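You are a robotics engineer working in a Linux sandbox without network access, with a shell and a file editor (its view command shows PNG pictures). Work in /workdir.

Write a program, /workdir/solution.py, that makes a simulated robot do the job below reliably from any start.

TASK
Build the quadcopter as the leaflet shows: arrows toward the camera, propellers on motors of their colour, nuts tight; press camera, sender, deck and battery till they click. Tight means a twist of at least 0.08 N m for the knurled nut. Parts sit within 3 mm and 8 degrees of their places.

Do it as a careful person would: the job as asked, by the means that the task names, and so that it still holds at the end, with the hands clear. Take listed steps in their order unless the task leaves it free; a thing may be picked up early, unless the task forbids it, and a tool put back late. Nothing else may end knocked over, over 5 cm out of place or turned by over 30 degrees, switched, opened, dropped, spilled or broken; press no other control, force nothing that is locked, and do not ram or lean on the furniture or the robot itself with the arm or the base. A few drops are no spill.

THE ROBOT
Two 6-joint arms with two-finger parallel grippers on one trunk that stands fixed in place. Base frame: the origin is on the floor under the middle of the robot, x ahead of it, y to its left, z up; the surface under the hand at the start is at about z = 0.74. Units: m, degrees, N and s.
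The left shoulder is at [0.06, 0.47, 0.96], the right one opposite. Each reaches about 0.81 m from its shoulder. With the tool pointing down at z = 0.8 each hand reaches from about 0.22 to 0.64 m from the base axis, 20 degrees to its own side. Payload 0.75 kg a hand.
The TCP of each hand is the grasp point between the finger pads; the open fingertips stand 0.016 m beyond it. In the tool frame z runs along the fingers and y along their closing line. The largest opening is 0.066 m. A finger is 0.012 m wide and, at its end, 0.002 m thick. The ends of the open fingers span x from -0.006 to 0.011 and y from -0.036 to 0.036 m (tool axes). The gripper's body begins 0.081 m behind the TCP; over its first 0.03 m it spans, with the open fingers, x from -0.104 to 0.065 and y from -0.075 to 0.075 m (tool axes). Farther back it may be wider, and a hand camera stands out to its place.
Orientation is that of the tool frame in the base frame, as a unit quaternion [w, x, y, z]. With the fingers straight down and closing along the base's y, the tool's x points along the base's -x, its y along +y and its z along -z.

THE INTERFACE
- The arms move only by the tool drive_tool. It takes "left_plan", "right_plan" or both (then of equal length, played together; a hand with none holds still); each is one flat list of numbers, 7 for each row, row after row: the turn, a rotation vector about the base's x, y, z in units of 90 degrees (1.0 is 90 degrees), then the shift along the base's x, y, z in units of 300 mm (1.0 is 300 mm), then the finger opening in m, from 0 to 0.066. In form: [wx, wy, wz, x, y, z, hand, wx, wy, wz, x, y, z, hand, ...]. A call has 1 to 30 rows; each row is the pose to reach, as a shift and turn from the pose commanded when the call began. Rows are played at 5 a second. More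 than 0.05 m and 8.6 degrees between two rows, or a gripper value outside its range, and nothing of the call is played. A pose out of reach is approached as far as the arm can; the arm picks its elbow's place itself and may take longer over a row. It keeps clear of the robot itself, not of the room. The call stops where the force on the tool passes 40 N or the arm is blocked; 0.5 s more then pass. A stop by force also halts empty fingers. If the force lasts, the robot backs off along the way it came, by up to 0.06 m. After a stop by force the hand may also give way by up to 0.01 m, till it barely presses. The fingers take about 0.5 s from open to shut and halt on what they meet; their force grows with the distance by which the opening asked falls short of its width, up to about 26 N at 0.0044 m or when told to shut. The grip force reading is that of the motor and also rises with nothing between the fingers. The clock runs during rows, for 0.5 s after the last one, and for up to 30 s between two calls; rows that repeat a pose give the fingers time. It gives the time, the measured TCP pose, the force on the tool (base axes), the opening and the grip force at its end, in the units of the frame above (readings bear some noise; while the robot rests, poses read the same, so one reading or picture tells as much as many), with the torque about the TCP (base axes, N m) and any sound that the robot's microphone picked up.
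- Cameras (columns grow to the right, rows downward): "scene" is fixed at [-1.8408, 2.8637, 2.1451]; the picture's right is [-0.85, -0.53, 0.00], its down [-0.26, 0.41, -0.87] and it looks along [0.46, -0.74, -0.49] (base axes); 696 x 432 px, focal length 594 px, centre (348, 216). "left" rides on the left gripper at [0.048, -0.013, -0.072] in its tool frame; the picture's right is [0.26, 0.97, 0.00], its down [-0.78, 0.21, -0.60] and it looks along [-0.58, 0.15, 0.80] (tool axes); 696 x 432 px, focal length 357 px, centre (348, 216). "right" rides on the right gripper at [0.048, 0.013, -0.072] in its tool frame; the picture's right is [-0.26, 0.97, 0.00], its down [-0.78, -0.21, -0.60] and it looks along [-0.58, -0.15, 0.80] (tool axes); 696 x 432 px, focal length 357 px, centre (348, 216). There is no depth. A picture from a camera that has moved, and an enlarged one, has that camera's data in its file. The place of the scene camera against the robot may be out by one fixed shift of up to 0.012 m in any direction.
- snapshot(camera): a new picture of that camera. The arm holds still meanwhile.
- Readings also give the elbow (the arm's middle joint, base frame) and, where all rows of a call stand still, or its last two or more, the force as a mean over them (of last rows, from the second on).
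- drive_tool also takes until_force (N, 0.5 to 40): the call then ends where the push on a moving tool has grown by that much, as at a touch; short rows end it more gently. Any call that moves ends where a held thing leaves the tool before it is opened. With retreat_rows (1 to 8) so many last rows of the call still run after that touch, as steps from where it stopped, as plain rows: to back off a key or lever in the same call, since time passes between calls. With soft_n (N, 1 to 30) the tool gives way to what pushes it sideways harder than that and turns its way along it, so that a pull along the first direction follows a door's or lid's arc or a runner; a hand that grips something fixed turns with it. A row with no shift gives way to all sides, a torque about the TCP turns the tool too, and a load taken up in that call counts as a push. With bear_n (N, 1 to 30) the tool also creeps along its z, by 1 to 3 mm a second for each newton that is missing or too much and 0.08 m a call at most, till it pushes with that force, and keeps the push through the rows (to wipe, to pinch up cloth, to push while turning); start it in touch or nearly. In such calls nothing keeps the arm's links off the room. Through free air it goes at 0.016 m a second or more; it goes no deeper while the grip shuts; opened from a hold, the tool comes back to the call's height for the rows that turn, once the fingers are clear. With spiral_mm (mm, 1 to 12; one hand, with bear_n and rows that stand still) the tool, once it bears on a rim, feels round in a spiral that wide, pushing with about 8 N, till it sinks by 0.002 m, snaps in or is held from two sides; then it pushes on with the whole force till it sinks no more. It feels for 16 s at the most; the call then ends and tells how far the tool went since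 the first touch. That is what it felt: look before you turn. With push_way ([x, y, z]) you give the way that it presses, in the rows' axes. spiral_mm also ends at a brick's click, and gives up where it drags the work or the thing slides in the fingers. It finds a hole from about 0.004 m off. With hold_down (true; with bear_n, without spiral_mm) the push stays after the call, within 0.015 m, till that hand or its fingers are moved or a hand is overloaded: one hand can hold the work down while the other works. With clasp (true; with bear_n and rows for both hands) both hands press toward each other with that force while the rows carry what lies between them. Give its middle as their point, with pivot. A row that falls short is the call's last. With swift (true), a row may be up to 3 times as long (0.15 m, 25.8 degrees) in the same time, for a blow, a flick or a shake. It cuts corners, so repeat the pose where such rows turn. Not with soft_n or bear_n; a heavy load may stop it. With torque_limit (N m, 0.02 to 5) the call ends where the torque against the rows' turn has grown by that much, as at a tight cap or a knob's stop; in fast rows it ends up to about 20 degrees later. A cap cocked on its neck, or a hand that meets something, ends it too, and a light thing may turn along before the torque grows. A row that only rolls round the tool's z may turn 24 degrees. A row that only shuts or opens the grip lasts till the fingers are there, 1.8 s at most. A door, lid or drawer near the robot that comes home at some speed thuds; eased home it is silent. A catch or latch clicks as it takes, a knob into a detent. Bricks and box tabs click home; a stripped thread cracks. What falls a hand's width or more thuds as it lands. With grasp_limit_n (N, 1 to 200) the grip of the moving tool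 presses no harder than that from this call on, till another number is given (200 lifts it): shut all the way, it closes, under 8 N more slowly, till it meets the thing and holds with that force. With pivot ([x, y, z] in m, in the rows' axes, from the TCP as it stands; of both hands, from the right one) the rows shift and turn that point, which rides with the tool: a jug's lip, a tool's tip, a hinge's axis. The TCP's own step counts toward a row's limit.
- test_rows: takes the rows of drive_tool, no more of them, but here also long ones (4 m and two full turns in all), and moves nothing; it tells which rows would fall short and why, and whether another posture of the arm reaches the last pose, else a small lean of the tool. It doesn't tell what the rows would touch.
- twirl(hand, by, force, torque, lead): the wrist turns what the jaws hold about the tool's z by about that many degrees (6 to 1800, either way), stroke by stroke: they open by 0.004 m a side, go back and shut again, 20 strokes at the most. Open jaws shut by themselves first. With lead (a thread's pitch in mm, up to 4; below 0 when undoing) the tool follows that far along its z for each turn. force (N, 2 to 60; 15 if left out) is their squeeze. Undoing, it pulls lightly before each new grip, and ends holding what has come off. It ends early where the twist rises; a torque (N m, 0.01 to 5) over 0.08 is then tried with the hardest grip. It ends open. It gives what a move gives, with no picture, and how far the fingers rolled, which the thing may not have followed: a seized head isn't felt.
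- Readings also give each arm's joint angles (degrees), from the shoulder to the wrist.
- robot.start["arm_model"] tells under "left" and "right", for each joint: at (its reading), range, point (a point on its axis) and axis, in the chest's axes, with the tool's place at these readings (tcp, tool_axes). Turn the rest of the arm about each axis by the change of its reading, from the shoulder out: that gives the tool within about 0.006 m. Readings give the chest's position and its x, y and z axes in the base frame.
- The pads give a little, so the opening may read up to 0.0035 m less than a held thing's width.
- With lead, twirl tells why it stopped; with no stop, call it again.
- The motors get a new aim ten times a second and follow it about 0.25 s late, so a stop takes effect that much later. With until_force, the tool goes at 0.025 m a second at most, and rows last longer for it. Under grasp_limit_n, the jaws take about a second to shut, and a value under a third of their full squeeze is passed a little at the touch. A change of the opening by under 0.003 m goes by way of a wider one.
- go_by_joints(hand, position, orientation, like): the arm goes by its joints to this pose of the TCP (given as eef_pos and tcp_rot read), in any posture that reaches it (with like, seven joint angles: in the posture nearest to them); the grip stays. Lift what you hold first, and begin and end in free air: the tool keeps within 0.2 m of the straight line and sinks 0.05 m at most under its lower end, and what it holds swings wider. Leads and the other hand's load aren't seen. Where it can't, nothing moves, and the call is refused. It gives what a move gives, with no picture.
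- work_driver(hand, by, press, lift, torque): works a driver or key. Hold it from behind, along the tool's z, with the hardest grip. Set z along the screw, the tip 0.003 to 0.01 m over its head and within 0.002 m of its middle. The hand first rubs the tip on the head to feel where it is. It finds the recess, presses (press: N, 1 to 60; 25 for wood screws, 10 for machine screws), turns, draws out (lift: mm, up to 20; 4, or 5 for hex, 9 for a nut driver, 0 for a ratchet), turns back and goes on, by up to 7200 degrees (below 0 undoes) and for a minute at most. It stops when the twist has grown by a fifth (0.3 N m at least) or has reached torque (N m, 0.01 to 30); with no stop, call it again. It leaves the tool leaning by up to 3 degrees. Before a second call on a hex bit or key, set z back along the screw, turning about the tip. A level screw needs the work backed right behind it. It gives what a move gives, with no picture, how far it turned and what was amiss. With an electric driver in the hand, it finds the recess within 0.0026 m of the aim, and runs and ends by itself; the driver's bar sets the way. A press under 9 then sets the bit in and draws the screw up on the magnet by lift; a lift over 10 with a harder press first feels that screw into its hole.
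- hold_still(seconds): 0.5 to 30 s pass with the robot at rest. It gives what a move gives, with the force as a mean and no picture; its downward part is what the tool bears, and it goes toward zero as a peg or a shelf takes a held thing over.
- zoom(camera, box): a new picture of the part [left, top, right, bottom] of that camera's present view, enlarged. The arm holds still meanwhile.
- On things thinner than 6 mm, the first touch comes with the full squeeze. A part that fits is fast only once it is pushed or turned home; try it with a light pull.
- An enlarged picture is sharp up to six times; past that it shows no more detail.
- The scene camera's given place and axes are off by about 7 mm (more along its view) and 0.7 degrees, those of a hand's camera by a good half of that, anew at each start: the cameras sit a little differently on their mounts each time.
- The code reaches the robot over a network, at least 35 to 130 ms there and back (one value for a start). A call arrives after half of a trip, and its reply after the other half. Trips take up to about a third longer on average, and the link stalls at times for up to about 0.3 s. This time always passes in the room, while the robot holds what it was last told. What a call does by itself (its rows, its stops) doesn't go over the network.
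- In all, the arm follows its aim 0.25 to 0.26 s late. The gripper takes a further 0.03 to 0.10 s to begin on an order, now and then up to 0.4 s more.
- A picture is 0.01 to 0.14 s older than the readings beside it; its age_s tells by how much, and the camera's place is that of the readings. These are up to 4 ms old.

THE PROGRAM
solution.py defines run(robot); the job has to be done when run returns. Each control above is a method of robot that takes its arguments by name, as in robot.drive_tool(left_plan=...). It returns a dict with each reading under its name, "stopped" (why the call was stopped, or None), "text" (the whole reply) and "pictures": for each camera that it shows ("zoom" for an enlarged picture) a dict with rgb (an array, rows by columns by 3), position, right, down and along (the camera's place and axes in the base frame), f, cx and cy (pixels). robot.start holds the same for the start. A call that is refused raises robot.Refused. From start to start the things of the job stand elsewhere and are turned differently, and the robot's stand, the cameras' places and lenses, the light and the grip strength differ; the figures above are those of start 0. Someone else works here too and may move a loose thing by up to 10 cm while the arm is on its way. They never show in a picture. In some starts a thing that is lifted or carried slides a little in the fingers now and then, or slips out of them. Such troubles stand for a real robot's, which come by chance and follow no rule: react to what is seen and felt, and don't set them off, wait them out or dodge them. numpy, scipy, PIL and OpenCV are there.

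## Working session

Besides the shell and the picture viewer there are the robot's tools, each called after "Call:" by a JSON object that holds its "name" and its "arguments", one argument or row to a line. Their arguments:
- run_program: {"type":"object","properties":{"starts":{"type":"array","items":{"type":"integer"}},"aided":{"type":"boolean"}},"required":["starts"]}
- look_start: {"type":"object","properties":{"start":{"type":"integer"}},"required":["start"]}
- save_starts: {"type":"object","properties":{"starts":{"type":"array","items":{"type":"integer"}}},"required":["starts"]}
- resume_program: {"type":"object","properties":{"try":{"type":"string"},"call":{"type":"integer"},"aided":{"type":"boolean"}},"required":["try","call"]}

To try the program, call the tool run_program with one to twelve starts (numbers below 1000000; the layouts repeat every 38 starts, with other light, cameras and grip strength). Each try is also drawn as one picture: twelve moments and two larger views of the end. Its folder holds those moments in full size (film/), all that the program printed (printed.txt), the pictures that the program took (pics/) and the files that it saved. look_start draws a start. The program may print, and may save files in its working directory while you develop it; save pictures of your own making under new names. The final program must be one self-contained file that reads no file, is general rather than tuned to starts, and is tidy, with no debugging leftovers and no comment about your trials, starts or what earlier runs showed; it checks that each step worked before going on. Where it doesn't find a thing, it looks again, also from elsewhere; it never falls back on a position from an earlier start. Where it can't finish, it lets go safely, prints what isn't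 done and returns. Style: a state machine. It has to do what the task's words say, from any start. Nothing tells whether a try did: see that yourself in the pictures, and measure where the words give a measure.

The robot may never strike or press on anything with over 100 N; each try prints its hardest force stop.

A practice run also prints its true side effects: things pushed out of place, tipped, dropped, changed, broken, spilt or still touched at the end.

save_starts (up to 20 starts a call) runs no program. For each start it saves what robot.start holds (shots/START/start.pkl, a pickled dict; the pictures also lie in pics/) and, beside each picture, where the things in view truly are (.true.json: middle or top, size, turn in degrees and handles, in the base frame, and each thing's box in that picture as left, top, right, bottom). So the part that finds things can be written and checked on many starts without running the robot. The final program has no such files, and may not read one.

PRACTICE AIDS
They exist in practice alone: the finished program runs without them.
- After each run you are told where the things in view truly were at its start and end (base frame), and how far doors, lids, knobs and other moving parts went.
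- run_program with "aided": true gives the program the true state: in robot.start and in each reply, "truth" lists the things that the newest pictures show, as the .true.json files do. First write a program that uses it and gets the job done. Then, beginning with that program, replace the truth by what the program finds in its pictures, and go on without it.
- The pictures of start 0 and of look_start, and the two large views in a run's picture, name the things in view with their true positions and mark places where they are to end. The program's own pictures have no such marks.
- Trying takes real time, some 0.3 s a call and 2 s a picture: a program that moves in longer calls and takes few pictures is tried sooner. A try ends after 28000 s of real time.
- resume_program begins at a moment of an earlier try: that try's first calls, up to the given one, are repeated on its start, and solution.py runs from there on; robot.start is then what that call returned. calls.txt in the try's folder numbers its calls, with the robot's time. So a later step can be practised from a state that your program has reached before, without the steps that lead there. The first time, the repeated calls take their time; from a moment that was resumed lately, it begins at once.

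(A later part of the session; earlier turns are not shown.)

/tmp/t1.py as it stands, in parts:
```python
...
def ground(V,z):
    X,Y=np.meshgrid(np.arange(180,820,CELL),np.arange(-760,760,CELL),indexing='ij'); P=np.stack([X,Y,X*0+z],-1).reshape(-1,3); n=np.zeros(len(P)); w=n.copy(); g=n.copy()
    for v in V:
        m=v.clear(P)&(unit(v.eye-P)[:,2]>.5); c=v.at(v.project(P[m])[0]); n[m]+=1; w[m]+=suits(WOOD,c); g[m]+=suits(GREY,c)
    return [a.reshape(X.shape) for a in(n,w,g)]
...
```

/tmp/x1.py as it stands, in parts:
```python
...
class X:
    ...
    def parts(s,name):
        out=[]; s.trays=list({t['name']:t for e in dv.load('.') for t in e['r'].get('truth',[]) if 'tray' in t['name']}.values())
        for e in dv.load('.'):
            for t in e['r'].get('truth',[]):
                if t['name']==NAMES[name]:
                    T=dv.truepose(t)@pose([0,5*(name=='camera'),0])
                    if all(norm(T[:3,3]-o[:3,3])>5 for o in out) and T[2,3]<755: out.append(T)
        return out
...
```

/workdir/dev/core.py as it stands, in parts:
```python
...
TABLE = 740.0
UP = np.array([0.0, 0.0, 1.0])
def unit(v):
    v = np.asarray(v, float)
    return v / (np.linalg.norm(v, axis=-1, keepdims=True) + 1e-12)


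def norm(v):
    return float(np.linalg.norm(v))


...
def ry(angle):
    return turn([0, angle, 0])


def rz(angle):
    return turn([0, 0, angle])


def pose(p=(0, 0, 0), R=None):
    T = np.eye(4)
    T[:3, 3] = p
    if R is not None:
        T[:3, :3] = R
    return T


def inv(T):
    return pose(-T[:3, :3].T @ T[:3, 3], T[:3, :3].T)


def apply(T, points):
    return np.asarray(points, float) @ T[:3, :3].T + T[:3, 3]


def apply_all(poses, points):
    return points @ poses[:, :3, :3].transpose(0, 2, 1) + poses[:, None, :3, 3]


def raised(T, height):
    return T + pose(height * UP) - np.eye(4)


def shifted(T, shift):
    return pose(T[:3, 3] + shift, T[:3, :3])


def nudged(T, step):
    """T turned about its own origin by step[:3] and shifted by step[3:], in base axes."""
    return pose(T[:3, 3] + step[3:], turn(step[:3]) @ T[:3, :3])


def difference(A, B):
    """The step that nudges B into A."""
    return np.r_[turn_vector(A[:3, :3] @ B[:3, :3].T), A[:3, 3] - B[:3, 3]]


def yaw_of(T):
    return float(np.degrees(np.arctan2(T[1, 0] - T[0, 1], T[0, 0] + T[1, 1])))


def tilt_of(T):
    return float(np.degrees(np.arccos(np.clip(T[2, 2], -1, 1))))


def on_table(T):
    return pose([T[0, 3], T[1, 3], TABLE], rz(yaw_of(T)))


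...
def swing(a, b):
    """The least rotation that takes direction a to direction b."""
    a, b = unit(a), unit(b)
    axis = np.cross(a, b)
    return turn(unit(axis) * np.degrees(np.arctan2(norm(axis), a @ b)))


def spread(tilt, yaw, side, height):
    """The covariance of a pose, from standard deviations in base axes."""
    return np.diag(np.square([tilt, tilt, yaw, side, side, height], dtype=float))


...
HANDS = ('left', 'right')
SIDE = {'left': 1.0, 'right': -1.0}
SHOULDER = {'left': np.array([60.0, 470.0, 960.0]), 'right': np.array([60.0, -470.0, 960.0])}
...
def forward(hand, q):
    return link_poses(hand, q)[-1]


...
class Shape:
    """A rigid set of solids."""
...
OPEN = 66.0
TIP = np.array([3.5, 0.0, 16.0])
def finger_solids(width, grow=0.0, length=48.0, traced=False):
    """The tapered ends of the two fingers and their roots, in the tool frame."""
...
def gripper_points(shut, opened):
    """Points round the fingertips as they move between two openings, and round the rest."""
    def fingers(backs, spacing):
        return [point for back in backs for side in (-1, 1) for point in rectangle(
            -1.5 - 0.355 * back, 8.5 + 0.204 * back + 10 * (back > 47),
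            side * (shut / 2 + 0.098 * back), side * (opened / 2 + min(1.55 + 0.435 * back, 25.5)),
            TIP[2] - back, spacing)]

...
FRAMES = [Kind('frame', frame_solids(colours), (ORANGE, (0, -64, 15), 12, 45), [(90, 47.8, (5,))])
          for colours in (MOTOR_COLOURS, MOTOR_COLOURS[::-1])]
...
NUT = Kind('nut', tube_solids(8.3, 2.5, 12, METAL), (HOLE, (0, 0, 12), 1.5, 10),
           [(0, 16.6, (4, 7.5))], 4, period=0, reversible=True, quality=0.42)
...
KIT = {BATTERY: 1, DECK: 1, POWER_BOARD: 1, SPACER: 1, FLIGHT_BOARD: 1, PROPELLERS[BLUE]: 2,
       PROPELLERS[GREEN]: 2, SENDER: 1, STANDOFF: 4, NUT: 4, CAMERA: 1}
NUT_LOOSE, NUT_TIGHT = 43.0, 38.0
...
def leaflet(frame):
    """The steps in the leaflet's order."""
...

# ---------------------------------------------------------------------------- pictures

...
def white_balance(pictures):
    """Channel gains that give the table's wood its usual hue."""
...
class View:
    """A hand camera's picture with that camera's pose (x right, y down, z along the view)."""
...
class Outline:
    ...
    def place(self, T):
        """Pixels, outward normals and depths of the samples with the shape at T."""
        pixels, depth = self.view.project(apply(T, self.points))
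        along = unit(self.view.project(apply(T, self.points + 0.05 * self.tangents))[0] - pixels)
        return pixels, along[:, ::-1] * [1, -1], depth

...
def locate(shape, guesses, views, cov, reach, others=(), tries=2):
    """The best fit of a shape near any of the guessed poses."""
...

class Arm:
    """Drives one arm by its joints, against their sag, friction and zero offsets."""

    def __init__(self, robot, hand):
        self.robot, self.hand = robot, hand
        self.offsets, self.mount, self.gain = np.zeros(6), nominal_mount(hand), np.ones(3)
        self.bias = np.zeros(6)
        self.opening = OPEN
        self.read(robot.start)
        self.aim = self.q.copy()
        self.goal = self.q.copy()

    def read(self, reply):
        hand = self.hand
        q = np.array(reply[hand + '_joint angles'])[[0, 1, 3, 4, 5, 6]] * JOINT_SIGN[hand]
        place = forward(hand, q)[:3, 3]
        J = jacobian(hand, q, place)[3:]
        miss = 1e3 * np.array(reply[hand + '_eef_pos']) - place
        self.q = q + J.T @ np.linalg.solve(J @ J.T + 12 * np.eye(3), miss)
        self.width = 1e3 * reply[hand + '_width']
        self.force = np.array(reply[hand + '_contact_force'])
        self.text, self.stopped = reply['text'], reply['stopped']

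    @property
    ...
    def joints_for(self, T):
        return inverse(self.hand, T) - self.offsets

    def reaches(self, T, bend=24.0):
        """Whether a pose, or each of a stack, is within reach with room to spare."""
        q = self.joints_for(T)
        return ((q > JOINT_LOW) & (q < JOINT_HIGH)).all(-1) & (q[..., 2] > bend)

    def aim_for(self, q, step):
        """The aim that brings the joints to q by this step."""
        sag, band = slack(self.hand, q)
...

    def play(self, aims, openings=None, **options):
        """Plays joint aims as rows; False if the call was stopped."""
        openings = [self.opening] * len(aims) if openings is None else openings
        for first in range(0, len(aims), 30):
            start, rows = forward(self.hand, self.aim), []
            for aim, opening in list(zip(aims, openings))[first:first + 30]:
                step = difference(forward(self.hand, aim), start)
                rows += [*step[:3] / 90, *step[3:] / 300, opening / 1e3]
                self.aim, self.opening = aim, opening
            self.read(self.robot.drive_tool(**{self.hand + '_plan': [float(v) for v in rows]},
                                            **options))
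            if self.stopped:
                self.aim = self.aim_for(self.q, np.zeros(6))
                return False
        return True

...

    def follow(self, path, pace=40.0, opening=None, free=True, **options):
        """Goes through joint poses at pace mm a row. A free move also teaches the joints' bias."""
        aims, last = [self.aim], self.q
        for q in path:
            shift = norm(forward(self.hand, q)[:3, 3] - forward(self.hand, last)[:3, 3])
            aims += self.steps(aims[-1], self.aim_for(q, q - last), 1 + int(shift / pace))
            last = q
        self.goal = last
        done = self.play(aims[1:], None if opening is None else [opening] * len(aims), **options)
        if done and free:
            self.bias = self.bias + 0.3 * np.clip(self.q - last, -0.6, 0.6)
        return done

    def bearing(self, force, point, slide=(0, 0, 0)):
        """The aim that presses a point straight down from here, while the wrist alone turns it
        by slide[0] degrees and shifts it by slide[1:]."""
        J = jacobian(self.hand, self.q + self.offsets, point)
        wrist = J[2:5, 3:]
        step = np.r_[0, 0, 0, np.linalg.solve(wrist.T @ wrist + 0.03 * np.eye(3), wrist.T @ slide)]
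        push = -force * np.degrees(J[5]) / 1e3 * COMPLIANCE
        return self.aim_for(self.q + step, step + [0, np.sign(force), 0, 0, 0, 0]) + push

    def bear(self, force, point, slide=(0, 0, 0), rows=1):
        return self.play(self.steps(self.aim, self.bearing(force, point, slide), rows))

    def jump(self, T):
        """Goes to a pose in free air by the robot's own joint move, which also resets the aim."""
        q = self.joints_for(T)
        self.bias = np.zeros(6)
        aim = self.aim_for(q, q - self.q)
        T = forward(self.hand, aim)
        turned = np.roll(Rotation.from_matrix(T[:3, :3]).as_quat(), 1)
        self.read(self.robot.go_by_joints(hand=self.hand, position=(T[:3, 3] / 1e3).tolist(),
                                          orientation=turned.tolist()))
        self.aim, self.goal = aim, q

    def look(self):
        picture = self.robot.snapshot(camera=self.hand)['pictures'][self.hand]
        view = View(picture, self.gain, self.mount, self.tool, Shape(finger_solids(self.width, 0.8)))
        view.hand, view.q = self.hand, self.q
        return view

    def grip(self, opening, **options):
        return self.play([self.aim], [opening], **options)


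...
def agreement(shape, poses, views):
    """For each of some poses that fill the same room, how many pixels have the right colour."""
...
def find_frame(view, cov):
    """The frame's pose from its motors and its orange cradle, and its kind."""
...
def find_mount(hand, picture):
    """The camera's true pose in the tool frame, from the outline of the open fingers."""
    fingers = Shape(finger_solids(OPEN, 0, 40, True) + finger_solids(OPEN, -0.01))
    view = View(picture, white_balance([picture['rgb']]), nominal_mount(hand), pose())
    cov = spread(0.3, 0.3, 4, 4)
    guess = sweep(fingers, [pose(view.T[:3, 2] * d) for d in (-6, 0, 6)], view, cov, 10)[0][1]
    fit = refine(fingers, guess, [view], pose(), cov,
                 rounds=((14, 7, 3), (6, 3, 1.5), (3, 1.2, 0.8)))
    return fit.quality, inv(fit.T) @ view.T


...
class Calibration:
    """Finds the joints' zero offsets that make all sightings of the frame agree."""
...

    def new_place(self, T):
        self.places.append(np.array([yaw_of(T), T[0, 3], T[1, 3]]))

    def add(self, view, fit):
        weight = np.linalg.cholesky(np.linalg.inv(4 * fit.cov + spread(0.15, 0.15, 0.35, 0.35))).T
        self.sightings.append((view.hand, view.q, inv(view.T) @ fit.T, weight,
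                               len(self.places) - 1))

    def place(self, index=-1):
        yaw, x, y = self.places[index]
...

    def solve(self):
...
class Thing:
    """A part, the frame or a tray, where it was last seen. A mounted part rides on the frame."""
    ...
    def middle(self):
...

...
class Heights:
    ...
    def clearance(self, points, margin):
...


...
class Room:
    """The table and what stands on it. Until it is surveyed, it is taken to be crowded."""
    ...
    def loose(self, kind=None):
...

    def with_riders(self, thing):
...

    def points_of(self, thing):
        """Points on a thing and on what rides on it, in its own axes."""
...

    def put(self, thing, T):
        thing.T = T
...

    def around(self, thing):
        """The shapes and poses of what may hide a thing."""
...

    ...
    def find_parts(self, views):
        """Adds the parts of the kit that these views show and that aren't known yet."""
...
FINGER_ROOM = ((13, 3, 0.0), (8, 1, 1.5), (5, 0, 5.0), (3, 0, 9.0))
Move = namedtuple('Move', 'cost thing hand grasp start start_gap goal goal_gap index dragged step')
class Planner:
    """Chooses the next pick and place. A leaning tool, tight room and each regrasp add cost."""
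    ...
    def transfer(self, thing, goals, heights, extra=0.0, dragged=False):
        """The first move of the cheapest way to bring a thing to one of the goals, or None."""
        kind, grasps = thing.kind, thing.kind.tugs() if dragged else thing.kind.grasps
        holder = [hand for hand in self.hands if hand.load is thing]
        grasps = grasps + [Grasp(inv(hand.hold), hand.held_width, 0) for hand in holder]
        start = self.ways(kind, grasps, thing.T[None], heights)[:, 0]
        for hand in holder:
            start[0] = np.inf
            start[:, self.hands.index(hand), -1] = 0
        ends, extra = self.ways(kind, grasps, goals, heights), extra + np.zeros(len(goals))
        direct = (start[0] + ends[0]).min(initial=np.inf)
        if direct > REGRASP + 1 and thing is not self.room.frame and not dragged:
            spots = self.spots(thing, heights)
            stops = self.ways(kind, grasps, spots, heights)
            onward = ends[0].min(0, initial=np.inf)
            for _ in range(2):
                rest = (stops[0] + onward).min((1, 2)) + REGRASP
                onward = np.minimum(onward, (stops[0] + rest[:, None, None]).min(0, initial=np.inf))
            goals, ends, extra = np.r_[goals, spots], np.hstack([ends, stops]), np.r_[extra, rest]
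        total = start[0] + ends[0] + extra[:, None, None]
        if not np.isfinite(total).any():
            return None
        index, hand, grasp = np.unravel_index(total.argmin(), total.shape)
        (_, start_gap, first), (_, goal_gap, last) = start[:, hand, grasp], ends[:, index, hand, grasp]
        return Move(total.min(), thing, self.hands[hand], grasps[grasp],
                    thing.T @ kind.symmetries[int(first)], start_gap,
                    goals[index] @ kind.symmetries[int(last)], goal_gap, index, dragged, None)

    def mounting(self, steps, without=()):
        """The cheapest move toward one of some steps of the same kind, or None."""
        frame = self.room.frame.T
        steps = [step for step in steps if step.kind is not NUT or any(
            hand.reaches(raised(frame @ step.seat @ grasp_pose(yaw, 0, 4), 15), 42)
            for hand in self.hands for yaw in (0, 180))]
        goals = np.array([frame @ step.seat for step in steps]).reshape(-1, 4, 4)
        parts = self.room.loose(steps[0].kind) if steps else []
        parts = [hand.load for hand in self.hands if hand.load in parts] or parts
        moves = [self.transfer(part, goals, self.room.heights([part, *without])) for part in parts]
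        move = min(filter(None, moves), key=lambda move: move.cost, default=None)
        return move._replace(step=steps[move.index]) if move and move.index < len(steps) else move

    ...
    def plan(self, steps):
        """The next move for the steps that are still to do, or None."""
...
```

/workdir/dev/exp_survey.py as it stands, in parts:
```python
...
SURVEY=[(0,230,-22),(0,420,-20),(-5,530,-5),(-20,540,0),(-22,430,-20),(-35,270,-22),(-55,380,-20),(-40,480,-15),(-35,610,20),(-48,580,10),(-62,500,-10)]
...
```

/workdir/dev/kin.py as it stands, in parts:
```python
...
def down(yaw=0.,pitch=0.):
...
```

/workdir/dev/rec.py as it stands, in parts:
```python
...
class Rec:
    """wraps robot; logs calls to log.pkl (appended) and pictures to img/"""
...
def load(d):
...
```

View /tmp/m.png

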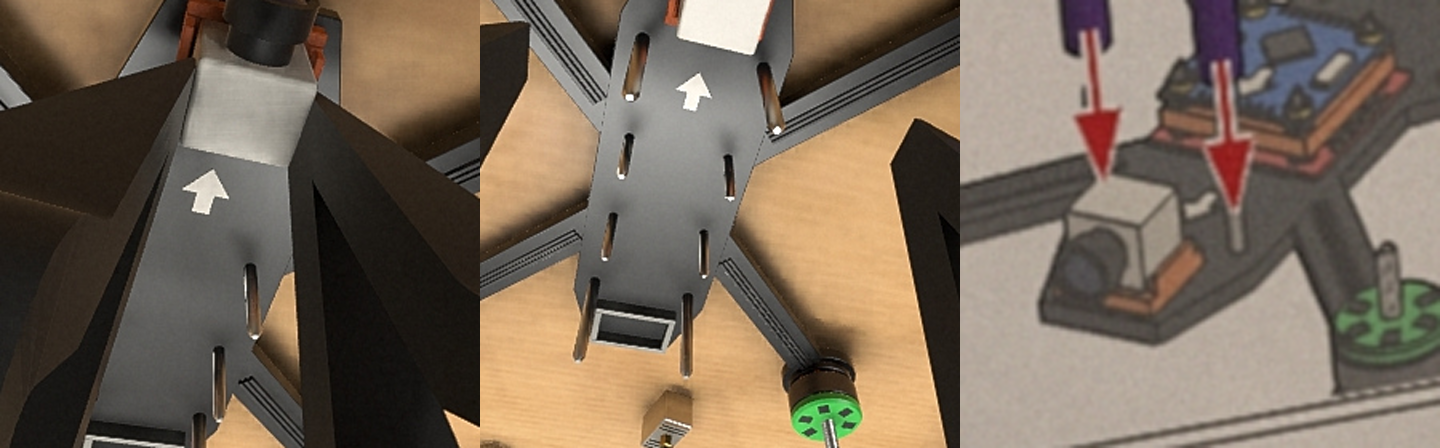

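```bash
cd /workdir/dev && python - <<'E'
s=open('../src/i_plan.py').read()
a=s.index("        return Move(total.min()"); b=s.index("    def mounting")
s=s[:a]+'''        first, last = kind.symmetries[[int(first), int(last)]]
        return Move(total.min(), thing, self.hands[hand], grasps[grasp]._replace(T=last @ grasps[grasp].T),
                    thing.T @ first @ inv(last), start_gap, goals[index], goal_gap, index, dragged, None)

'''+s[b:]
open('../src/i_plan.py','w').write(s)

s=open('../src/e_arm.py').read()
s=s.replace('''class Arm:''','''class Trouble(Exception):
    """Something didn't go as planned."""


class Arm:''')
s=s.replace("        self.opening = OPEN\n","        self.opening, self.sounds, self.aim_known = OPEN, '', False\n")
s=s.replace("""        self.text, self.stopped = reply['text'], reply['stopped']
""","""        self.torque = np.array(reply[hand + '_wrist_torque'])
        self.stopped = reply['stopped'] or ''
        self.sounds += str(reply.get('heard') or '')
""")
s=s.replace("                self.aim = self.aim_for(self.q, np.zeros(6))\n","                self.aim, self.aim_known = self.aim_for(self.q, np.zeros(6)), False\n")
a=s.index("    def follow("); b=s.index("    def bearing")
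s=s[:a]+'''    def follow(self, poses, pace=40.0, opening=None, free=True):
        """Goes through tool poses at pace mm a row. A free move also teaches the joints' bias."""
        aims, last = [self.aim], self.q
        for q in self.joints_for(np.array(poses)):
            if not (np.abs(q) < 174).all():
                raise Trouble('a pose is out of reach')
            shift = norm(forward(self.hand, q)[:3, 3] - forward(self.hand, last)[:3, 3])
            aims += self.steps(aims[-1], self.aim_for(q, q - last), 1 + int(shift / pace))
            last = q
        if not self.play(aims[1:], None if opening is None else [opening] * len(aims)):
            raise Trouble(self.stopped)
        if free:
            self.bias = self.bias + (0.3 if shift < 30 else 0.1) * np.clip(self.q - last, -0.6, 0.6)

    def line(self, T, pace=40.0, **options):
        start = self.tool
        way = difference(T, start)
        count = 1 + int(norm(way[3:]) / 25)
        self.follow([nudged(start, way * (k + 1) / count) for k in range(count)], pace, **options)

    def settle(self, T, pace=8.0, **options):
        """Goes straight to a pose and corrects what is left."""
        for _ in range(3):
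            self.line(T, pace, **options)
            if not 0.9 < norm(difference(T, self.tool)[3:]) < 5:
                break

    def roll(self, angle, **options):
        """Turns the last joint alone to an angle; False if the call was stopped."""
        count = 1 + int(abs(angle - self.aim[5]) / 23)
        return self.play(list(np.linspace(self.aim, [*self.aim[:5], angle], count + 1)[1:]), **options)

'''+s[b:]
s=s.replace("        return self.play(self.steps(self.aim, self.bearing(force, point, slide), rows))","        if not self.play(self.steps(self.aim, self.bearing(force, point, slide), rows)):\n            raise Trouble(self.stopped)")
s=s.replace("        self.aim, self.goal = aim, q","        self.aim, self.aim_known = aim, not self.stopped").replace("        self.goal = self.q.copy()\n","")
s=s.replace("        picture = self.robot.snapshot(camera=self.hand)['pictures'][self.hand]\n        view = View(picture, self.gain, self.mount, self.tool, Shape(finger_solids(self.width, 0.8)))","        reply = self.robot.snapshot(camera=self.hand)\n        self.sounds += str(reply.get('heard') or '')\n        view = View(reply['pictures'][self.hand], self.gain, self.mount, self.tool,\n                    Shape(finger_solids(self.width, 0.8)))")
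s=s.replace("    def grip(self, opening, **options):\n        return self.play([self.aim], [opening], **options)","    def grip(self, opening):\n        self.play([self.aim], [opening])")
s=s.replace("*step[3:] / 300, opening / 1e3]","*step[3:] / 300, min(opening, OPEN) / 1e3]")
open('../src/e_arm.py','w').write(s)
E
cat > ../src/j_hand.py <<'E'
# ---------------------------------------------------------------------------- a hand in the room

class Hand(Arm):
    """An arm that finds its way through the room and knows what it holds, and how."""

    def __init__(self, robot, hand, room):
        super().__init__(robot, hand)
        self.room, self.load, self.hold, self.held_width = room, None, None, 0.0
        self.rest = pose([300, 470 * SIDE[hand], 1020], ry(180))

    @property
    def dropped(self):
        return self.load is not None and (
            'left the tool' in self.stopped or self.width < 0.6 * self.held_width)

    def play(self, aims, openings=None, **options):
        done = super().play(aims, openings, **options)
        if self.load:
            self.room.put(self.load, self.tool @ self.hold)
        if self.dropped:
            raise Trouble(f'the {self.load.kind.name} slipped out of the fingers')
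        return done

    def clearances(self, tools, heights, margin=10):
        """How far the gripper and its load stay above everything, at each of some poses."""
        width = round(self.width) if self.load else OPEN
        points = np.concatenate(gripper_points(width, width))[::2]
        if self.load:
            points = np.r_[points, apply(self.hold, self.room.points_of(self.load))]
        return heights.clearance(apply_all(np.array(tools), points), margin)

    def obstacles(self):
        return self.room.heights(self.room.with_riders(self.load) if self.load else ())

    def within_reach(self, T, inward=0.0):
        """A pose drawn toward the shoulder by so much, or as far as it takes to reach it."""
        toward = unit((SHOULDER[self.hand] - T[:3, 3]) * [1, 1, 0])
        poses = np.array([shifted(T, toward * (inward + more)) for more in range(0, 90, 3)])
        return poses[(self.joints_for(poses)[:, 2] > 22).argmax()]

    def above(self, T, least):
        """The lowest free pose that is at least so high over T."""
        poses = [raised(T, least + more) for more in range(0, 80, 5)]
        free = self.clearances(poses, self.obstacles(), 6) > 7
        return self.within_reach(poses[free.argmax()])

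    def travel(self, T, opening=None):
        """Goes to a pose in free air by the lowest way that clears everything."""
        if not self.aim_known:
            self.jump(self.within_reach(raised(self.tool, 15)))
        heights, ends, best = self.obstacles(), (self.tool, T), (-np.inf, [T])
        first, last = np.minimum(self.clearances(ends, heights) - 3, 16)
        low = min(end[2, 3] for end in ends)
        for lift, inward in sorted(itertools.product(range(0, 300, 12), (0, 50, 130)), key=sum):
            turns = [self.within_reach(raised(end, max(0, low + lift - end[2, 3])), inward) for end in ends]
            q = self.joints_for(np.array([ends[0], *turns, T]))
            if not np.isfinite(q).all():
                continue
            spare = min(self.clearances([forward(self.hand, between + self.offsets) for between in
                                         np.linspace(a, b, 3 + int(norm((b - a) * [2, 2, 2, 1, 1, 0.5]) / 4))],
                                        heights).min() - wanted
                        for a, b, wanted in zip(q, q[1:], (first, 16, last)))
            if spare > best[0]:
                best = spare, [way for way, end in zip(turns, ends) if norm(way - end) > 3] + [T]
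            if spare >= 0:
                break
        self.follow(best[1], 15 if self.load is self.room.frame else 40, opening, free=False)

    def withdraw(self, height=45.0):
        self.line(self.above(self.tool, height), 12, free=self.load is not self.room.frame)

    def park(self):
        if norm(self.tool - self.rest) > 25:
            self.travel(self.rest, None if self.load else OPEN)

    def viewpoints(self, point, distance, count):
        """Free poses that show a point from different sides and with different rolls of the wrist."""
        angles = np.array(list(itertools.product(range(-180, 180, 10), range(-35, 41, 5))))
        sight = self.mount[:3, 3] + distance * unit([-0.54, 0.14 * SIDE[self.hand], 0.83])
        poses = np.array([pose(point, rz(yaw) @ ry(180 - pitch)) for yaw, pitch in angles]) @ pose(-sight)
        good = self.reaches(poses) & (self.clearances(poses, self.obstacles(), 20) > 40)
        good &= poses[:, 0, 3] - 100 * poses[:, 0, 2] > 240
        rolls = self.joints_for(poses)[:, 5]
        for k, roll in enumerate(np.linspace(-125, 125, count) * (1 if self.q[5] < 0 else -1)):
            if good.any():
                misfit = np.abs(rolls - roll) + 1.5 * np.abs(angles[:, 1] - (-30, 10)[k % 2])
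                best = np.where(good, misfit, np.inf).argmin()
                good &= np.abs(angles - angles[best]).sum(1) > 20
                yield poses[best]

    def look_from(self, T):
        self.travel(T, None if self.load else OPEN)
        return self.look()
E
cat > ../src/k_job.py <<'E'
# ---------------------------------------------------------------------------- the job

State = enum.Enum('State', 'START SURVEY CALIBRATE CHOOSE SEARCH APPROACH GRASP DRAG CARRY SET_DOWN '
                           'ALIGN INSERT PRESS RELEASE INSPECT SCREW RECOVER CHECK FINISH DONE')

SURVEY_POSES = ((0, 230, -22), (0, 420, -20), (-5, 530, -5), (-20, 540, 0), (-22, 430, -20),
                (-35, 270, -22), (-55, 380, -20), (-40, 480, -15), (-35, 610, 20), (-48, 580, 10),
                (-62, 500, -10))
MOST_MOVES, MOST_SURVEYS = 14, 3
TIGHT = 0.08


class Job:
    """The state machine. Each state is the method of its name and returns the next state."""

    def __init__(self, robot):
        self.robot, self.room = robot, Room()
        self.hands = [Hand(robot, hand, self.room) for hand in HANDS]
        self.planner = Planner(self.room, self.hands)
        self.calibration = Calibration(dict(zip(HANDS, self.hands)))
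        self.steps = leaflet(FRAMES[0])
        self.hand, self.move, self.lost, self.views = self.hands[0], None, None, []
        self.moves = self.surveys = 0

    def run(self):
        state = State.START
        while state is not State.DONE:
            try:
                state = getattr(self, state.name.lower())()
            except (Trouble, self.robot.Refused) as trouble:
                print(f'{state.name}: {trouble}')
                self.moves += 1
                if state is State.FINISH:
                    break
                state = State.RECOVER if self.moves <= MOST_MOVES else State.FINISH
        left = [step.kind.name for step in self.steps if not step.done]
        print('Not done: ' + ', '.join(left) if left else 'The quadcopter is built.')

    # ---- helpers

    def use(self, hand):
        """Makes one hand the working one, with the other out of its way."""
        self.hand = hand
        for other in self.hands:
            if other is not hand:
                other.park()
        return hand

    def nearest_hand(self, point):
        return min(self.hands, key=lambda hand: (not hand.load, norm(point - SHOULDER[hand.hand])))

    def lose(self, thing):
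        self.lost = thing
        if thing in self.room.parts:
            self.room.parts.remove(thing)

    def finished(self, step):
        step.done = True
        self.moves = self.surveys = 0

    def see(self, thing, views, reach, cov=None):
        """Corrects a thing's pose from close views, the newest first; False if it isn't there."""
        kind, T = thing.kind, thing.T
        if thing is self.room.frame and cov is None:
            T, cov = on_table(T), spread(0.4, 2 + reach / 4, 2 + reach, 1.5)
        elif cov is None:
            cov = spread(kind.lean + 0.3, 8, 10, 3)
        turns = (0, -reach / 2.5, reach / 2.5) if reach > 6 else (0,)
        fit = locate(kind.shape, [nudged(T, [0, 0, angle, 0, 0, 0]) for angle in turns], views, cov,
                     reach, self.room.around(thing))
        if not kind.period:
            fit.T[:3, :3] = swing(T[:3, 2], fit.T[:3, 2]) @ T[:3, :3]
        if fit.quality > kind.quality:
            self.room.put(thing, fit.T)
        return fit.quality > kind.quality

    def must_see(self, thing, views, reach):
        if not (self.see(thing, views, reach) or self.see(thing, views[:1], 2.5 * reach)):
            self.lose(thing)
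            raise Trouble(f'the {thing.kind.name} is not where it was')

    def see_load(self, view):
        """Corrects how the load sits in the fingers."""
        hand = self.hand
        if not self.see(hand.load, [view], 3, spread(2, 2, 1, 0.5)):
            self.see(hand.load, [view], 10, spread(8, 8, 5, 3))
        hand.hold = inv(hand.tool) @ hand.load.T

    def misfit(self, reach=4):
        """Looks at the load and the frame. Gives the turn and shift from the load to its seat."""
        view = self.hand.look()
        self.see_load(view)
        self.must_see(self.room.frame, [view], reach)
        return difference(self.room.frame.T @ self.move.step.seat, self.hand.load.T)

    def over_goal(self, height):
        """The tool's pose with its load so high over its goal."""
        goal = self.room.frame.T @ self.move.step.seat if self.move.step else self.move.goal
        return raised(goal @ inv(self.hand.hold), height)

    def sight_frame(self, view):
        """Looks for the whole frame in a view from afar."""
        fit, kind = find_frame(view, spread(3, 10, 50, 10))
        frame = self.room.frame
        if fit.quality < 0.3 and frame:
            fit = locate(frame.shape, [on_table(frame.T)], [view], spread(2, 3, 10, 5), 15,
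                         self.room.around(frame))
        if fit.quality < 0.3:
            return None
        if not frame:
            self.room.frame, self.steps = Thing(kind.shape, fit.T, kind), leaflet(kind)
        return fit

    def calibrate_on(self, view):
        self.views.append(view)
        fit = self.sight_frame(view)
        if fit:
            self.calibration.add(view, fit)
            self.room.frame.T = self.calibration.place()

    def take_stock(self, views):
        """Finds the frame, if it is lost, and missing parts. True if nothing is lost any more."""
        room = self.room
        if self.lost is room.frame:
            fit = max(filter(None, map(self.sight_frame, views)), key=lambda f: f.quality, default=None)
            if fit:
                room.put(room.frame, on_table(fit.T))
                self.lost = None
        missing = self.lost and self.lost is not room.frame and room.missing(self.lost.kind)
        room.find_parts(views)
        if missing and room.missing(self.lost.kind) < missing:
            self.lost = None
        return not self.lost

    # ---- looking around

    def start(self):
        for hand in self.hands:
            picture = self.robot.start['pictures'][hand.hand]
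            hand.mount, hand.gain = find_mount(hand.hand, picture), white_balance([picture['rgb']])
            hand.follow([hand.rest], opening=OPEN)
            hand.jump(hand.rest)
        return State.SURVEY

    def survey(self):
        """Sweeps both hands over the table, each time a little differently."""
        first = not self.room.trays
        self.views, self.surveys = [], self.surveys + 1
        if self.surveys > MOST_SURVEYS:
            return State.FINISH
        aside = (0, 1, -1)[(self.surveys - first) % 3]
        for hand in self.hands:
            self.use(hand)
            for azimuth, radius, pitch in SURVEY_POSES:
                R = rz((azimuth + 7 * aside) * SIDE[hand.hand])
                T = pose(SHOULDER[hand.hand] + R @ [radius, 0, 30], R @ ry(180 - pitch) @ rz(40 * aside))
                if first:
                    hand.follow([T], free=False)
                    self.calibrate_on(hand.look())
                else:
                    self.views.append(hand.look_from(T))
        if first:
            return State.CALIBRATE if self.room.frame else State.SURVEY
        self.take_stock(self.views)
        if self.lost is self.room.frame:
            return State.SURVEY
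        self.lost = None
        return State.CHOOSE

    def calibrate(self):
        """Views the frame from all round to find the joints' offsets, then maps the table."""
        for hand in self.hands[::-1]:
            for T in self.use(hand).viewpoints(self.room.frame.T[:3, 3], 280, 6):
                self.calibrate_on(hand.look_from(T))
        for view in self.views:
            view.move(forward(view.hand, view.q + self.calibration.arms[view.hand].offsets))
        self.room.survey(self.views)
        self.room.find_parts(self.views)
        return State.SURVEY if any(map(self.room.missing, KIT)) else State.CHOOSE

    def search(self):
        """Looks round the place where a thing was lost."""
        point = np.r_[self.lost.middle[:2], TABLE]
        hand = self.use(self.nearest_hand(point))
        views = [hand.look_from(T) for T in hand.viewpoints(point, 250, 4)]
        return State.CHOOSE if self.take_stock(views) else State.SURVEY

    def choose(self):
        steps = [step for step in self.steps if not step.done]
        self.views, self.moves = [], self.moves + 1
        if not steps:
            return State.CHECK
        if self.moves > MOST_MOVES:
            return State.FINISH
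        if self.lost:
            return State.SEARCH
        if any(step.part for step in steps) and not self.hand.load:
            return State.SCREW
        if not self.room.loose(steps[0].kind):
            return State.SURVEY
        self.move = self.planner.plan(steps)
        if not self.move:
            print(f'There is no way to fit the {steps[0].kind.name}.')
            self.lose(self.room.loose(steps[0].kind)[0])
            return State.SEARCH
        self.room.put(self.move.thing, self.move.start)
        if self.use(self.move.hand).load:
            self.hand.hold = inv(self.move.grasp.T)
            return State.CARRY
        return State.APPROACH

    # ---- picking up

    def approach(self):
        """Goes over the thing and looks whether it is still there."""
        hand, move = self.hand, self.move
        hand.travel(hand.above(move.start @ move.grasp.T, 45), OPEN)
        self.views = [hand.look()]
        self.must_see(move.thing, self.views, 14)
        kind = move.thing.kind
        if kind.twins:
            poses = [move.thing.T @ pose(R=rz(yaw)) for yaw in (0, *kind.twins)]
            move.thing.T = poses[agreement(kind.shape, poses, self.views).argmax()]
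        change = difference(move.thing.T, move.start)
        if norm(change) > 12 or not hand.reaches(move.thing.T @ move.grasp.T, 21):
            return State.CHOOSE
        return State.GRASP

    def grasp(self):
        """Goes down round the thing under the camera's eye, and shuts the fingers."""
        hand, thing, grasp = self.hand, self.move.thing, self.move.grasp
        hand.line(raised(thing.T @ grasp.T, 16), 20, opening=grasp.width + 14)
        self.views.insert(0, hand.look())
        self.must_see(thing, self.views, 3)
        if self.move.start_gap < FINGER_ROOM[0][0]:
            hand.settle(raised(thing.T @ grasp.T, 13), opening=grasp.width + self.move.start_gap)
        hand.settle(thing.T @ grasp.T)
        self.views.insert(0, hand.look())
        self.must_see(thing, self.views[:2], 2)
        if norm(difference(thing.T @ grasp.T, hand.tool)[3:]) > 3.5:
            raise Trouble(f'the fingers did not get round the {thing.kind.name}')
        hold = inv(hand.tool) @ thing.T
        hand.grip(0)
        if self.move.dragged:
            return State.DRAG
        if not -4 < hand.width - grasp.width < 1.5:
            raise Trouble(f'the fingers shut to {hand.width:.1f} mm on the {thing.kind.name}')
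        hold[1, 3] = inv(grasp.T)[1, 3]
        hand.load, hand.hold, hand.held_width = thing, hold, grasp.width
        self.room.put(thing, hand.tool @ hold)
        hand.withdraw(22)
        self.see_load(hand.look())
        return State.CARRY

    def drag(self):
        hand, move = self.hand, self.move
        way = (move.goal - move.start)[:3, 3]
        hand.line(shifted(hand.tool, way), 6, free=False)
        self.room.put(move.thing, shifted(move.thing.T, way))
        hand.grip(move.grasp.width + move.goal_gap)
        hand.withdraw()
        self.lose(move.thing)
        return State.SEARCH

    def carry(self):
        hand, step = self.hand, self.move.step
        hand.travel(hand.above(self.over_goal(0), 14 + (step.kind.entry if step else 8)))
        return State.ALIGN if step else State.SET_DOWN

    def set_down(self):
        hand = self.hand
        self.see_load(hand.look())
        hand.line(self.over_goal(6), 8, free=False)
        hand.line(self.over_goal(0), 3, free=False)
        hand.bear(2, apply(hand.tool, TIP))
        return State.RELEASE

    # ---- fitting

    def align(self):
        """Brings the part just over its pins or its pocket."""
        hand, entry = self.hand, self.move.step.kind.entry
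        hand.sounds = ''
        misfit = self.misfit(12)
        if norm(misfit[:5]) > 5 or -misfit[5] > entry + 24:
            hand.line(self.over_goal(entry + 10), 10)
            self.misfit()
        hand.line(self.over_goal(entry + 2), 8)
        return State.INSERT

    def insert(self):
        """Bears lightly and slides by what the camera shows till the part sinks, then goes down."""
        hand, kind = self.hand, self.move.step.kind
        stuck, lowest = 0, np.inf
        while stuck < 8:
            misfit = self.misfit()
            height = -misfit[5]
            stuck, lowest = (0, height) if height < lowest - 1 else (stuck + 1, lowest)
            if norm(misfit[3:5]) > 4.5 or norm(misfit[:2]) > 9:
                break
            if height < (1.8 if stuck < 2 else 2.6) or 'snap' in hand.sounds:
                return State.PRESS if kind.clicks else State.RELEASE
            if 5 < height < kind.entry - 3.5 and not stuck:
                hand.line(raised(hand.tool, max(0.5 - height, -18)), 5, free=False)
                continue
            wobble = min(0.35 * max(stuck - 1, 0), 1.2) * rz(137 * stuck)[:2, 0]
            slide = np.r_[misfit[2] * (kind.period > 0), misfit[3:5] + wobble]
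            hand.bear(3 if height > kind.entry + 0.8 else 4, hand.load.T[:3, 3], slide)
        raise Trouble(f'the {kind.name} does not go in')

    def press(self):
        """Presses ever harder till the part clicks."""
        hand = self.hand
        for force in (5, 9, 14, 20, 26):
            if 'snap' not in hand.sounds:
                hand.bear(force, hand.load.T[:3, 3], rows=2)
        if 'snap' not in hand.sounds:
            print(f'no click from the {hand.load.kind.name}')
        return State.RELEASE

    def release(self):
        hand, move = self.hand, self.move
        hand.bear(1, apply(hand.tool, TIP))
        hand.load = None
        hand.grip(move.grasp.width + min(move.goal_gap, 8))
        self.room.put(move.thing, self.over_goal(0) @ hand.hold)
        hand.withdraw(35)
        return State.INSPECT

    def inspect(self):
        """Looks whether the thing has stayed where it was put."""
        hand, thing, step = self.hand, self.move.thing, self.move.step
        hand.grip(OPEN)
        views = [hand.look()]
        self.must_see(thing, views, 5)
        if step:
            self.must_see(self.room.frame, views, 5)
            if not self.sits(thing, step.seat, views[0]):
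                raise Trouble(f'the {thing.kind.name} does not sit in its place')
            step.part, thing.seat = thing, step.seat
            if step.kind is not NUT:
                self.finished(step)
        return State.CHOOSE

    def sits(self, part, seat, view):
        """Whether a part is seen in its seat. Along the line of sight a picture tells less."""
        misfit = difference(part.T, self.room.frame.T @ seat)
        sight = unit(part.middle - view.eye)
        return (norm(misfit[:3]) < 7 and norm(np.cross(misfit[3:], sight)) < 2
                and abs(misfit[3:] @ sight) < 5)

    # ---- screwing

    def on_nut(self, nut, roll):
        """The tool's pose upright on a nut, with the nut on the wrist's axis."""
        T = pose(nut.T[:3, 3] + (TIP[2] + 4) * UP, ry(180))
        return T @ pose(R=rz(roll - self.hand.joints_for(T)[5]))

    def screw(self):
        """Turns a nut down stroke by stroke till the twist rises."""
        step = next(step for step in self.steps if step.part and not step.done)
        nut, frame = step.part, self.room.frame
        hand = self.use(self.nearest_hand(nut.middle))
        if not np.isfinite(self.on_nut(nut, 0)).all():
            raise Trouble('the nut is out of reach')
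        hand.travel(hand.above(self.on_nut(nut, -160), 20), 34)
        self.must_see(frame, [hand.look()], 10)
        for _ in range(14):
            hand.settle(self.on_nut(nut, -166))
            self.must_see(frame, [hand.look()], 4)
            if norm((self.on_nut(nut, -166) - hand.tool)[:3, 3]) > 1.5:
                hand.settle(self.on_nut(nut, -166))
            hand.grip(0)
            if not 12 < hand.width < 18:
                raise Trouble('the fingers missed the nut')
            if not hand.roll(168, torque_limit=0.06):
                break
            nut.seat = raised(nut.seat, max(-0.73, NUT_TIGHT - nut.seat[2, 3]))
            hand.grip(30)
            hand.roll(-166)
        else:
            raise Trouble('the nut does not get tight')
        self.tighten(nut)
        hand.grip(30)
        hand.withdraw(35)
        nut.seat = step.seat = raised(step.seat, NUT_TIGHT - NUT_LOOSE)
        self.finished(step)
        return State.CHOOSE

    def tighten(self, nut):
        pass

    # ---- ending

    def recover(self):
        """Gets the working hand back into free air."""
        hand = self.hand
        if hand.dropped:
            self.lose(hand.load)
            hand.load = None
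        if not hand.load:
            hand.grip(hand.width + 8)
        if hand.clearances([hand.tool], hand.obstacles())[0] < 12:
            hand.withdraw(15)
        return State.CHOOSE

    def check(self):
        return State.FINISH

    def finish(self):
        for hand in self.hands:
            hand.park()
        return State.DONE


def run(robot):
    Job(robot).run()
E
python - <<'E'
s=open('../src/g_calib.py').read()
s=s.replace('''    def new_place(self, T):
        self.places.append(np.array([yaw_of(T), T[0, 3], T[1, 3]]))

    def add(self, view, fit):
''','''    def add(self, view, fit):
        if not self.places:
            self.places.append(np.array([yaw_of(fit.T), fit.T[0, 3], fit.T[1, 3]]))
''').replace("len(self.places) - 1))\n","len(self.places) - 1))\n        self.solve()\n")
open('../src/g_calib.py','w').write(s)
s=open('../src/f_find.py').read()
s=s.replace("    return fit.quality, inv(fit.T) @ view.T","    return inv(fit.T) @ view.T")
open('../src/f_find.py','w').write(s)
E
cat > dbg.py <<'E'
import sys,time,pickle,traceback
sys.path.insert(0,'/workdir/dev')
from rec import Rec
np.set_printoptions(precision=1,suppress=True,linewidth=170)
def run(robot):
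    robot=Rec(robot); real=sys.stdout; sys.stdout=open('out.txt','w',buffering=1); t0=time.time(); fits=open('fits.pkl','wb'); job=Job(robot); cur=[None]; G=globals()
    def wrap(name):
        f=getattr(Job,name)
        def g(s):
            robot.tag=name; m=s.move
            if name=='approach' or name=='carry' and cur[0]=='choose':
                print(f"MOVE {m.thing.kind.name} {m.hand.hand} cost {m.cost:.1f} tilt",*[round(180-tilt_of(T@m.grasp.T)) for T in(m.start,m.goal)],'gaps',m.start_gap,m.goal_gap,'from',m.start[:3,3],'to',m.goal[:3,3],'seat' if m.step else 'drag' if m.dragged else 'spot')
            if name=='choose': pickle.dump(dict(n=robot._n,ground=s.room.ground[::4,::4],bare=s.room.bare[::4,::4],F=s.room.frame.T,trays=[t.T for t in s.room.trays],parts=[(t.kind.name,t.T,t.seat) for t in s.room.parts],done=[x.done for x in s.steps],arms={h.hand:(h.offsets,h.mount,h.gain) for h in s.hands}),open(f'state{robot._n:04d}.pkl','wb'))
            print(f'#{robot._n} {name} {time.time()-t0:.0f}s'); cur[0]=name
            r=f(s)
            if name in('insert','press','screw'): print('   sounds',s.hand.sounds,'F',s.hand.force,'tq',s.hand.torque.round(2).tolist())
            if name=='calibrate': print('   offsets',*[h.offsets for h in s.hands],np.std(s.calibration.misses,0),len(s.calibration.misses),'missing',[k.name for k in KIT if s.room.missing(k)])
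            return r
        setattr(Job,name,g)
    for st in State:
        if st.name!='DONE': wrap(st.name.lower())
    look=Arm.look
    def look2(s):
        v=look(s); v.n=robot._n-1; v.width=s.width; pickle.dump(dict(view=v.n,hand=s.hand,tool=v.tool,q=s.q,mount=s.mount,gain=s.gain,width=s.width,f=v.f,tag=cur[0]),fits); return v
    Arm.look=look2
    loc=G['locate']; names={k.shape:k.name for k in [*KIT,*FRAMES]}
    def locate2(shape,guesses,views,cov,reach,others=(),**kw):
        f=loc(shape,guesses,views,cov,reach,others,**kw); nm=names.get(shape)
        pickle.dump(dict(fit=nm,views=[v.n for v in views],T=f.T,guess=guesses[0],cov=cov,reach=reach,q=f.quality,support=f.support,others=[(names.get(a),T) for a,T in others if a in names],tag=cur[0]),fits); fits.flush()
        print(f'     {views[0].n} {nm} q{f.quality:.2f} s{f.support:.0f}',difference(f.T,guesses[0])); return f
    G['locate']=locate2
    mf=Job.misfit
    def misfit2(s,*a):
        m=mf(s,*a); print('   MISFIT',s.hand.load.kind.name,m,'F',s.hand.force,s.hand.sounds); pickle.dump(dict(misfit=m,kind=s.hand.load.kind.name,n=robot._n-1,tool=s.hand.tool,hand=s.hand.hand,tag=cur[0],hold=s.hand.hold),fits); return m
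    Job.misfit=misfit2
    if 'PATCH' in G: PATCH(job,robot)
    try: job.run()
    except Exception: traceback.print_exc(file=sys.stdout); print('CRASH',file=real)
    print('left',sum(not s.done for s in job.steps),f'{time.time()-t0:.0f}s cpu {time.process_time():.0f}',file=real)
E
python build.py dbg.py; python -m pyflakes core.py 2>&1 | head; python t_plan.py 0
```

```text
python3.13: No module named pyflakes
0 (445,56) [frL0>360,36] ....seL5!? .......[frL0>360,-12] .....nuR20 . 14s
```

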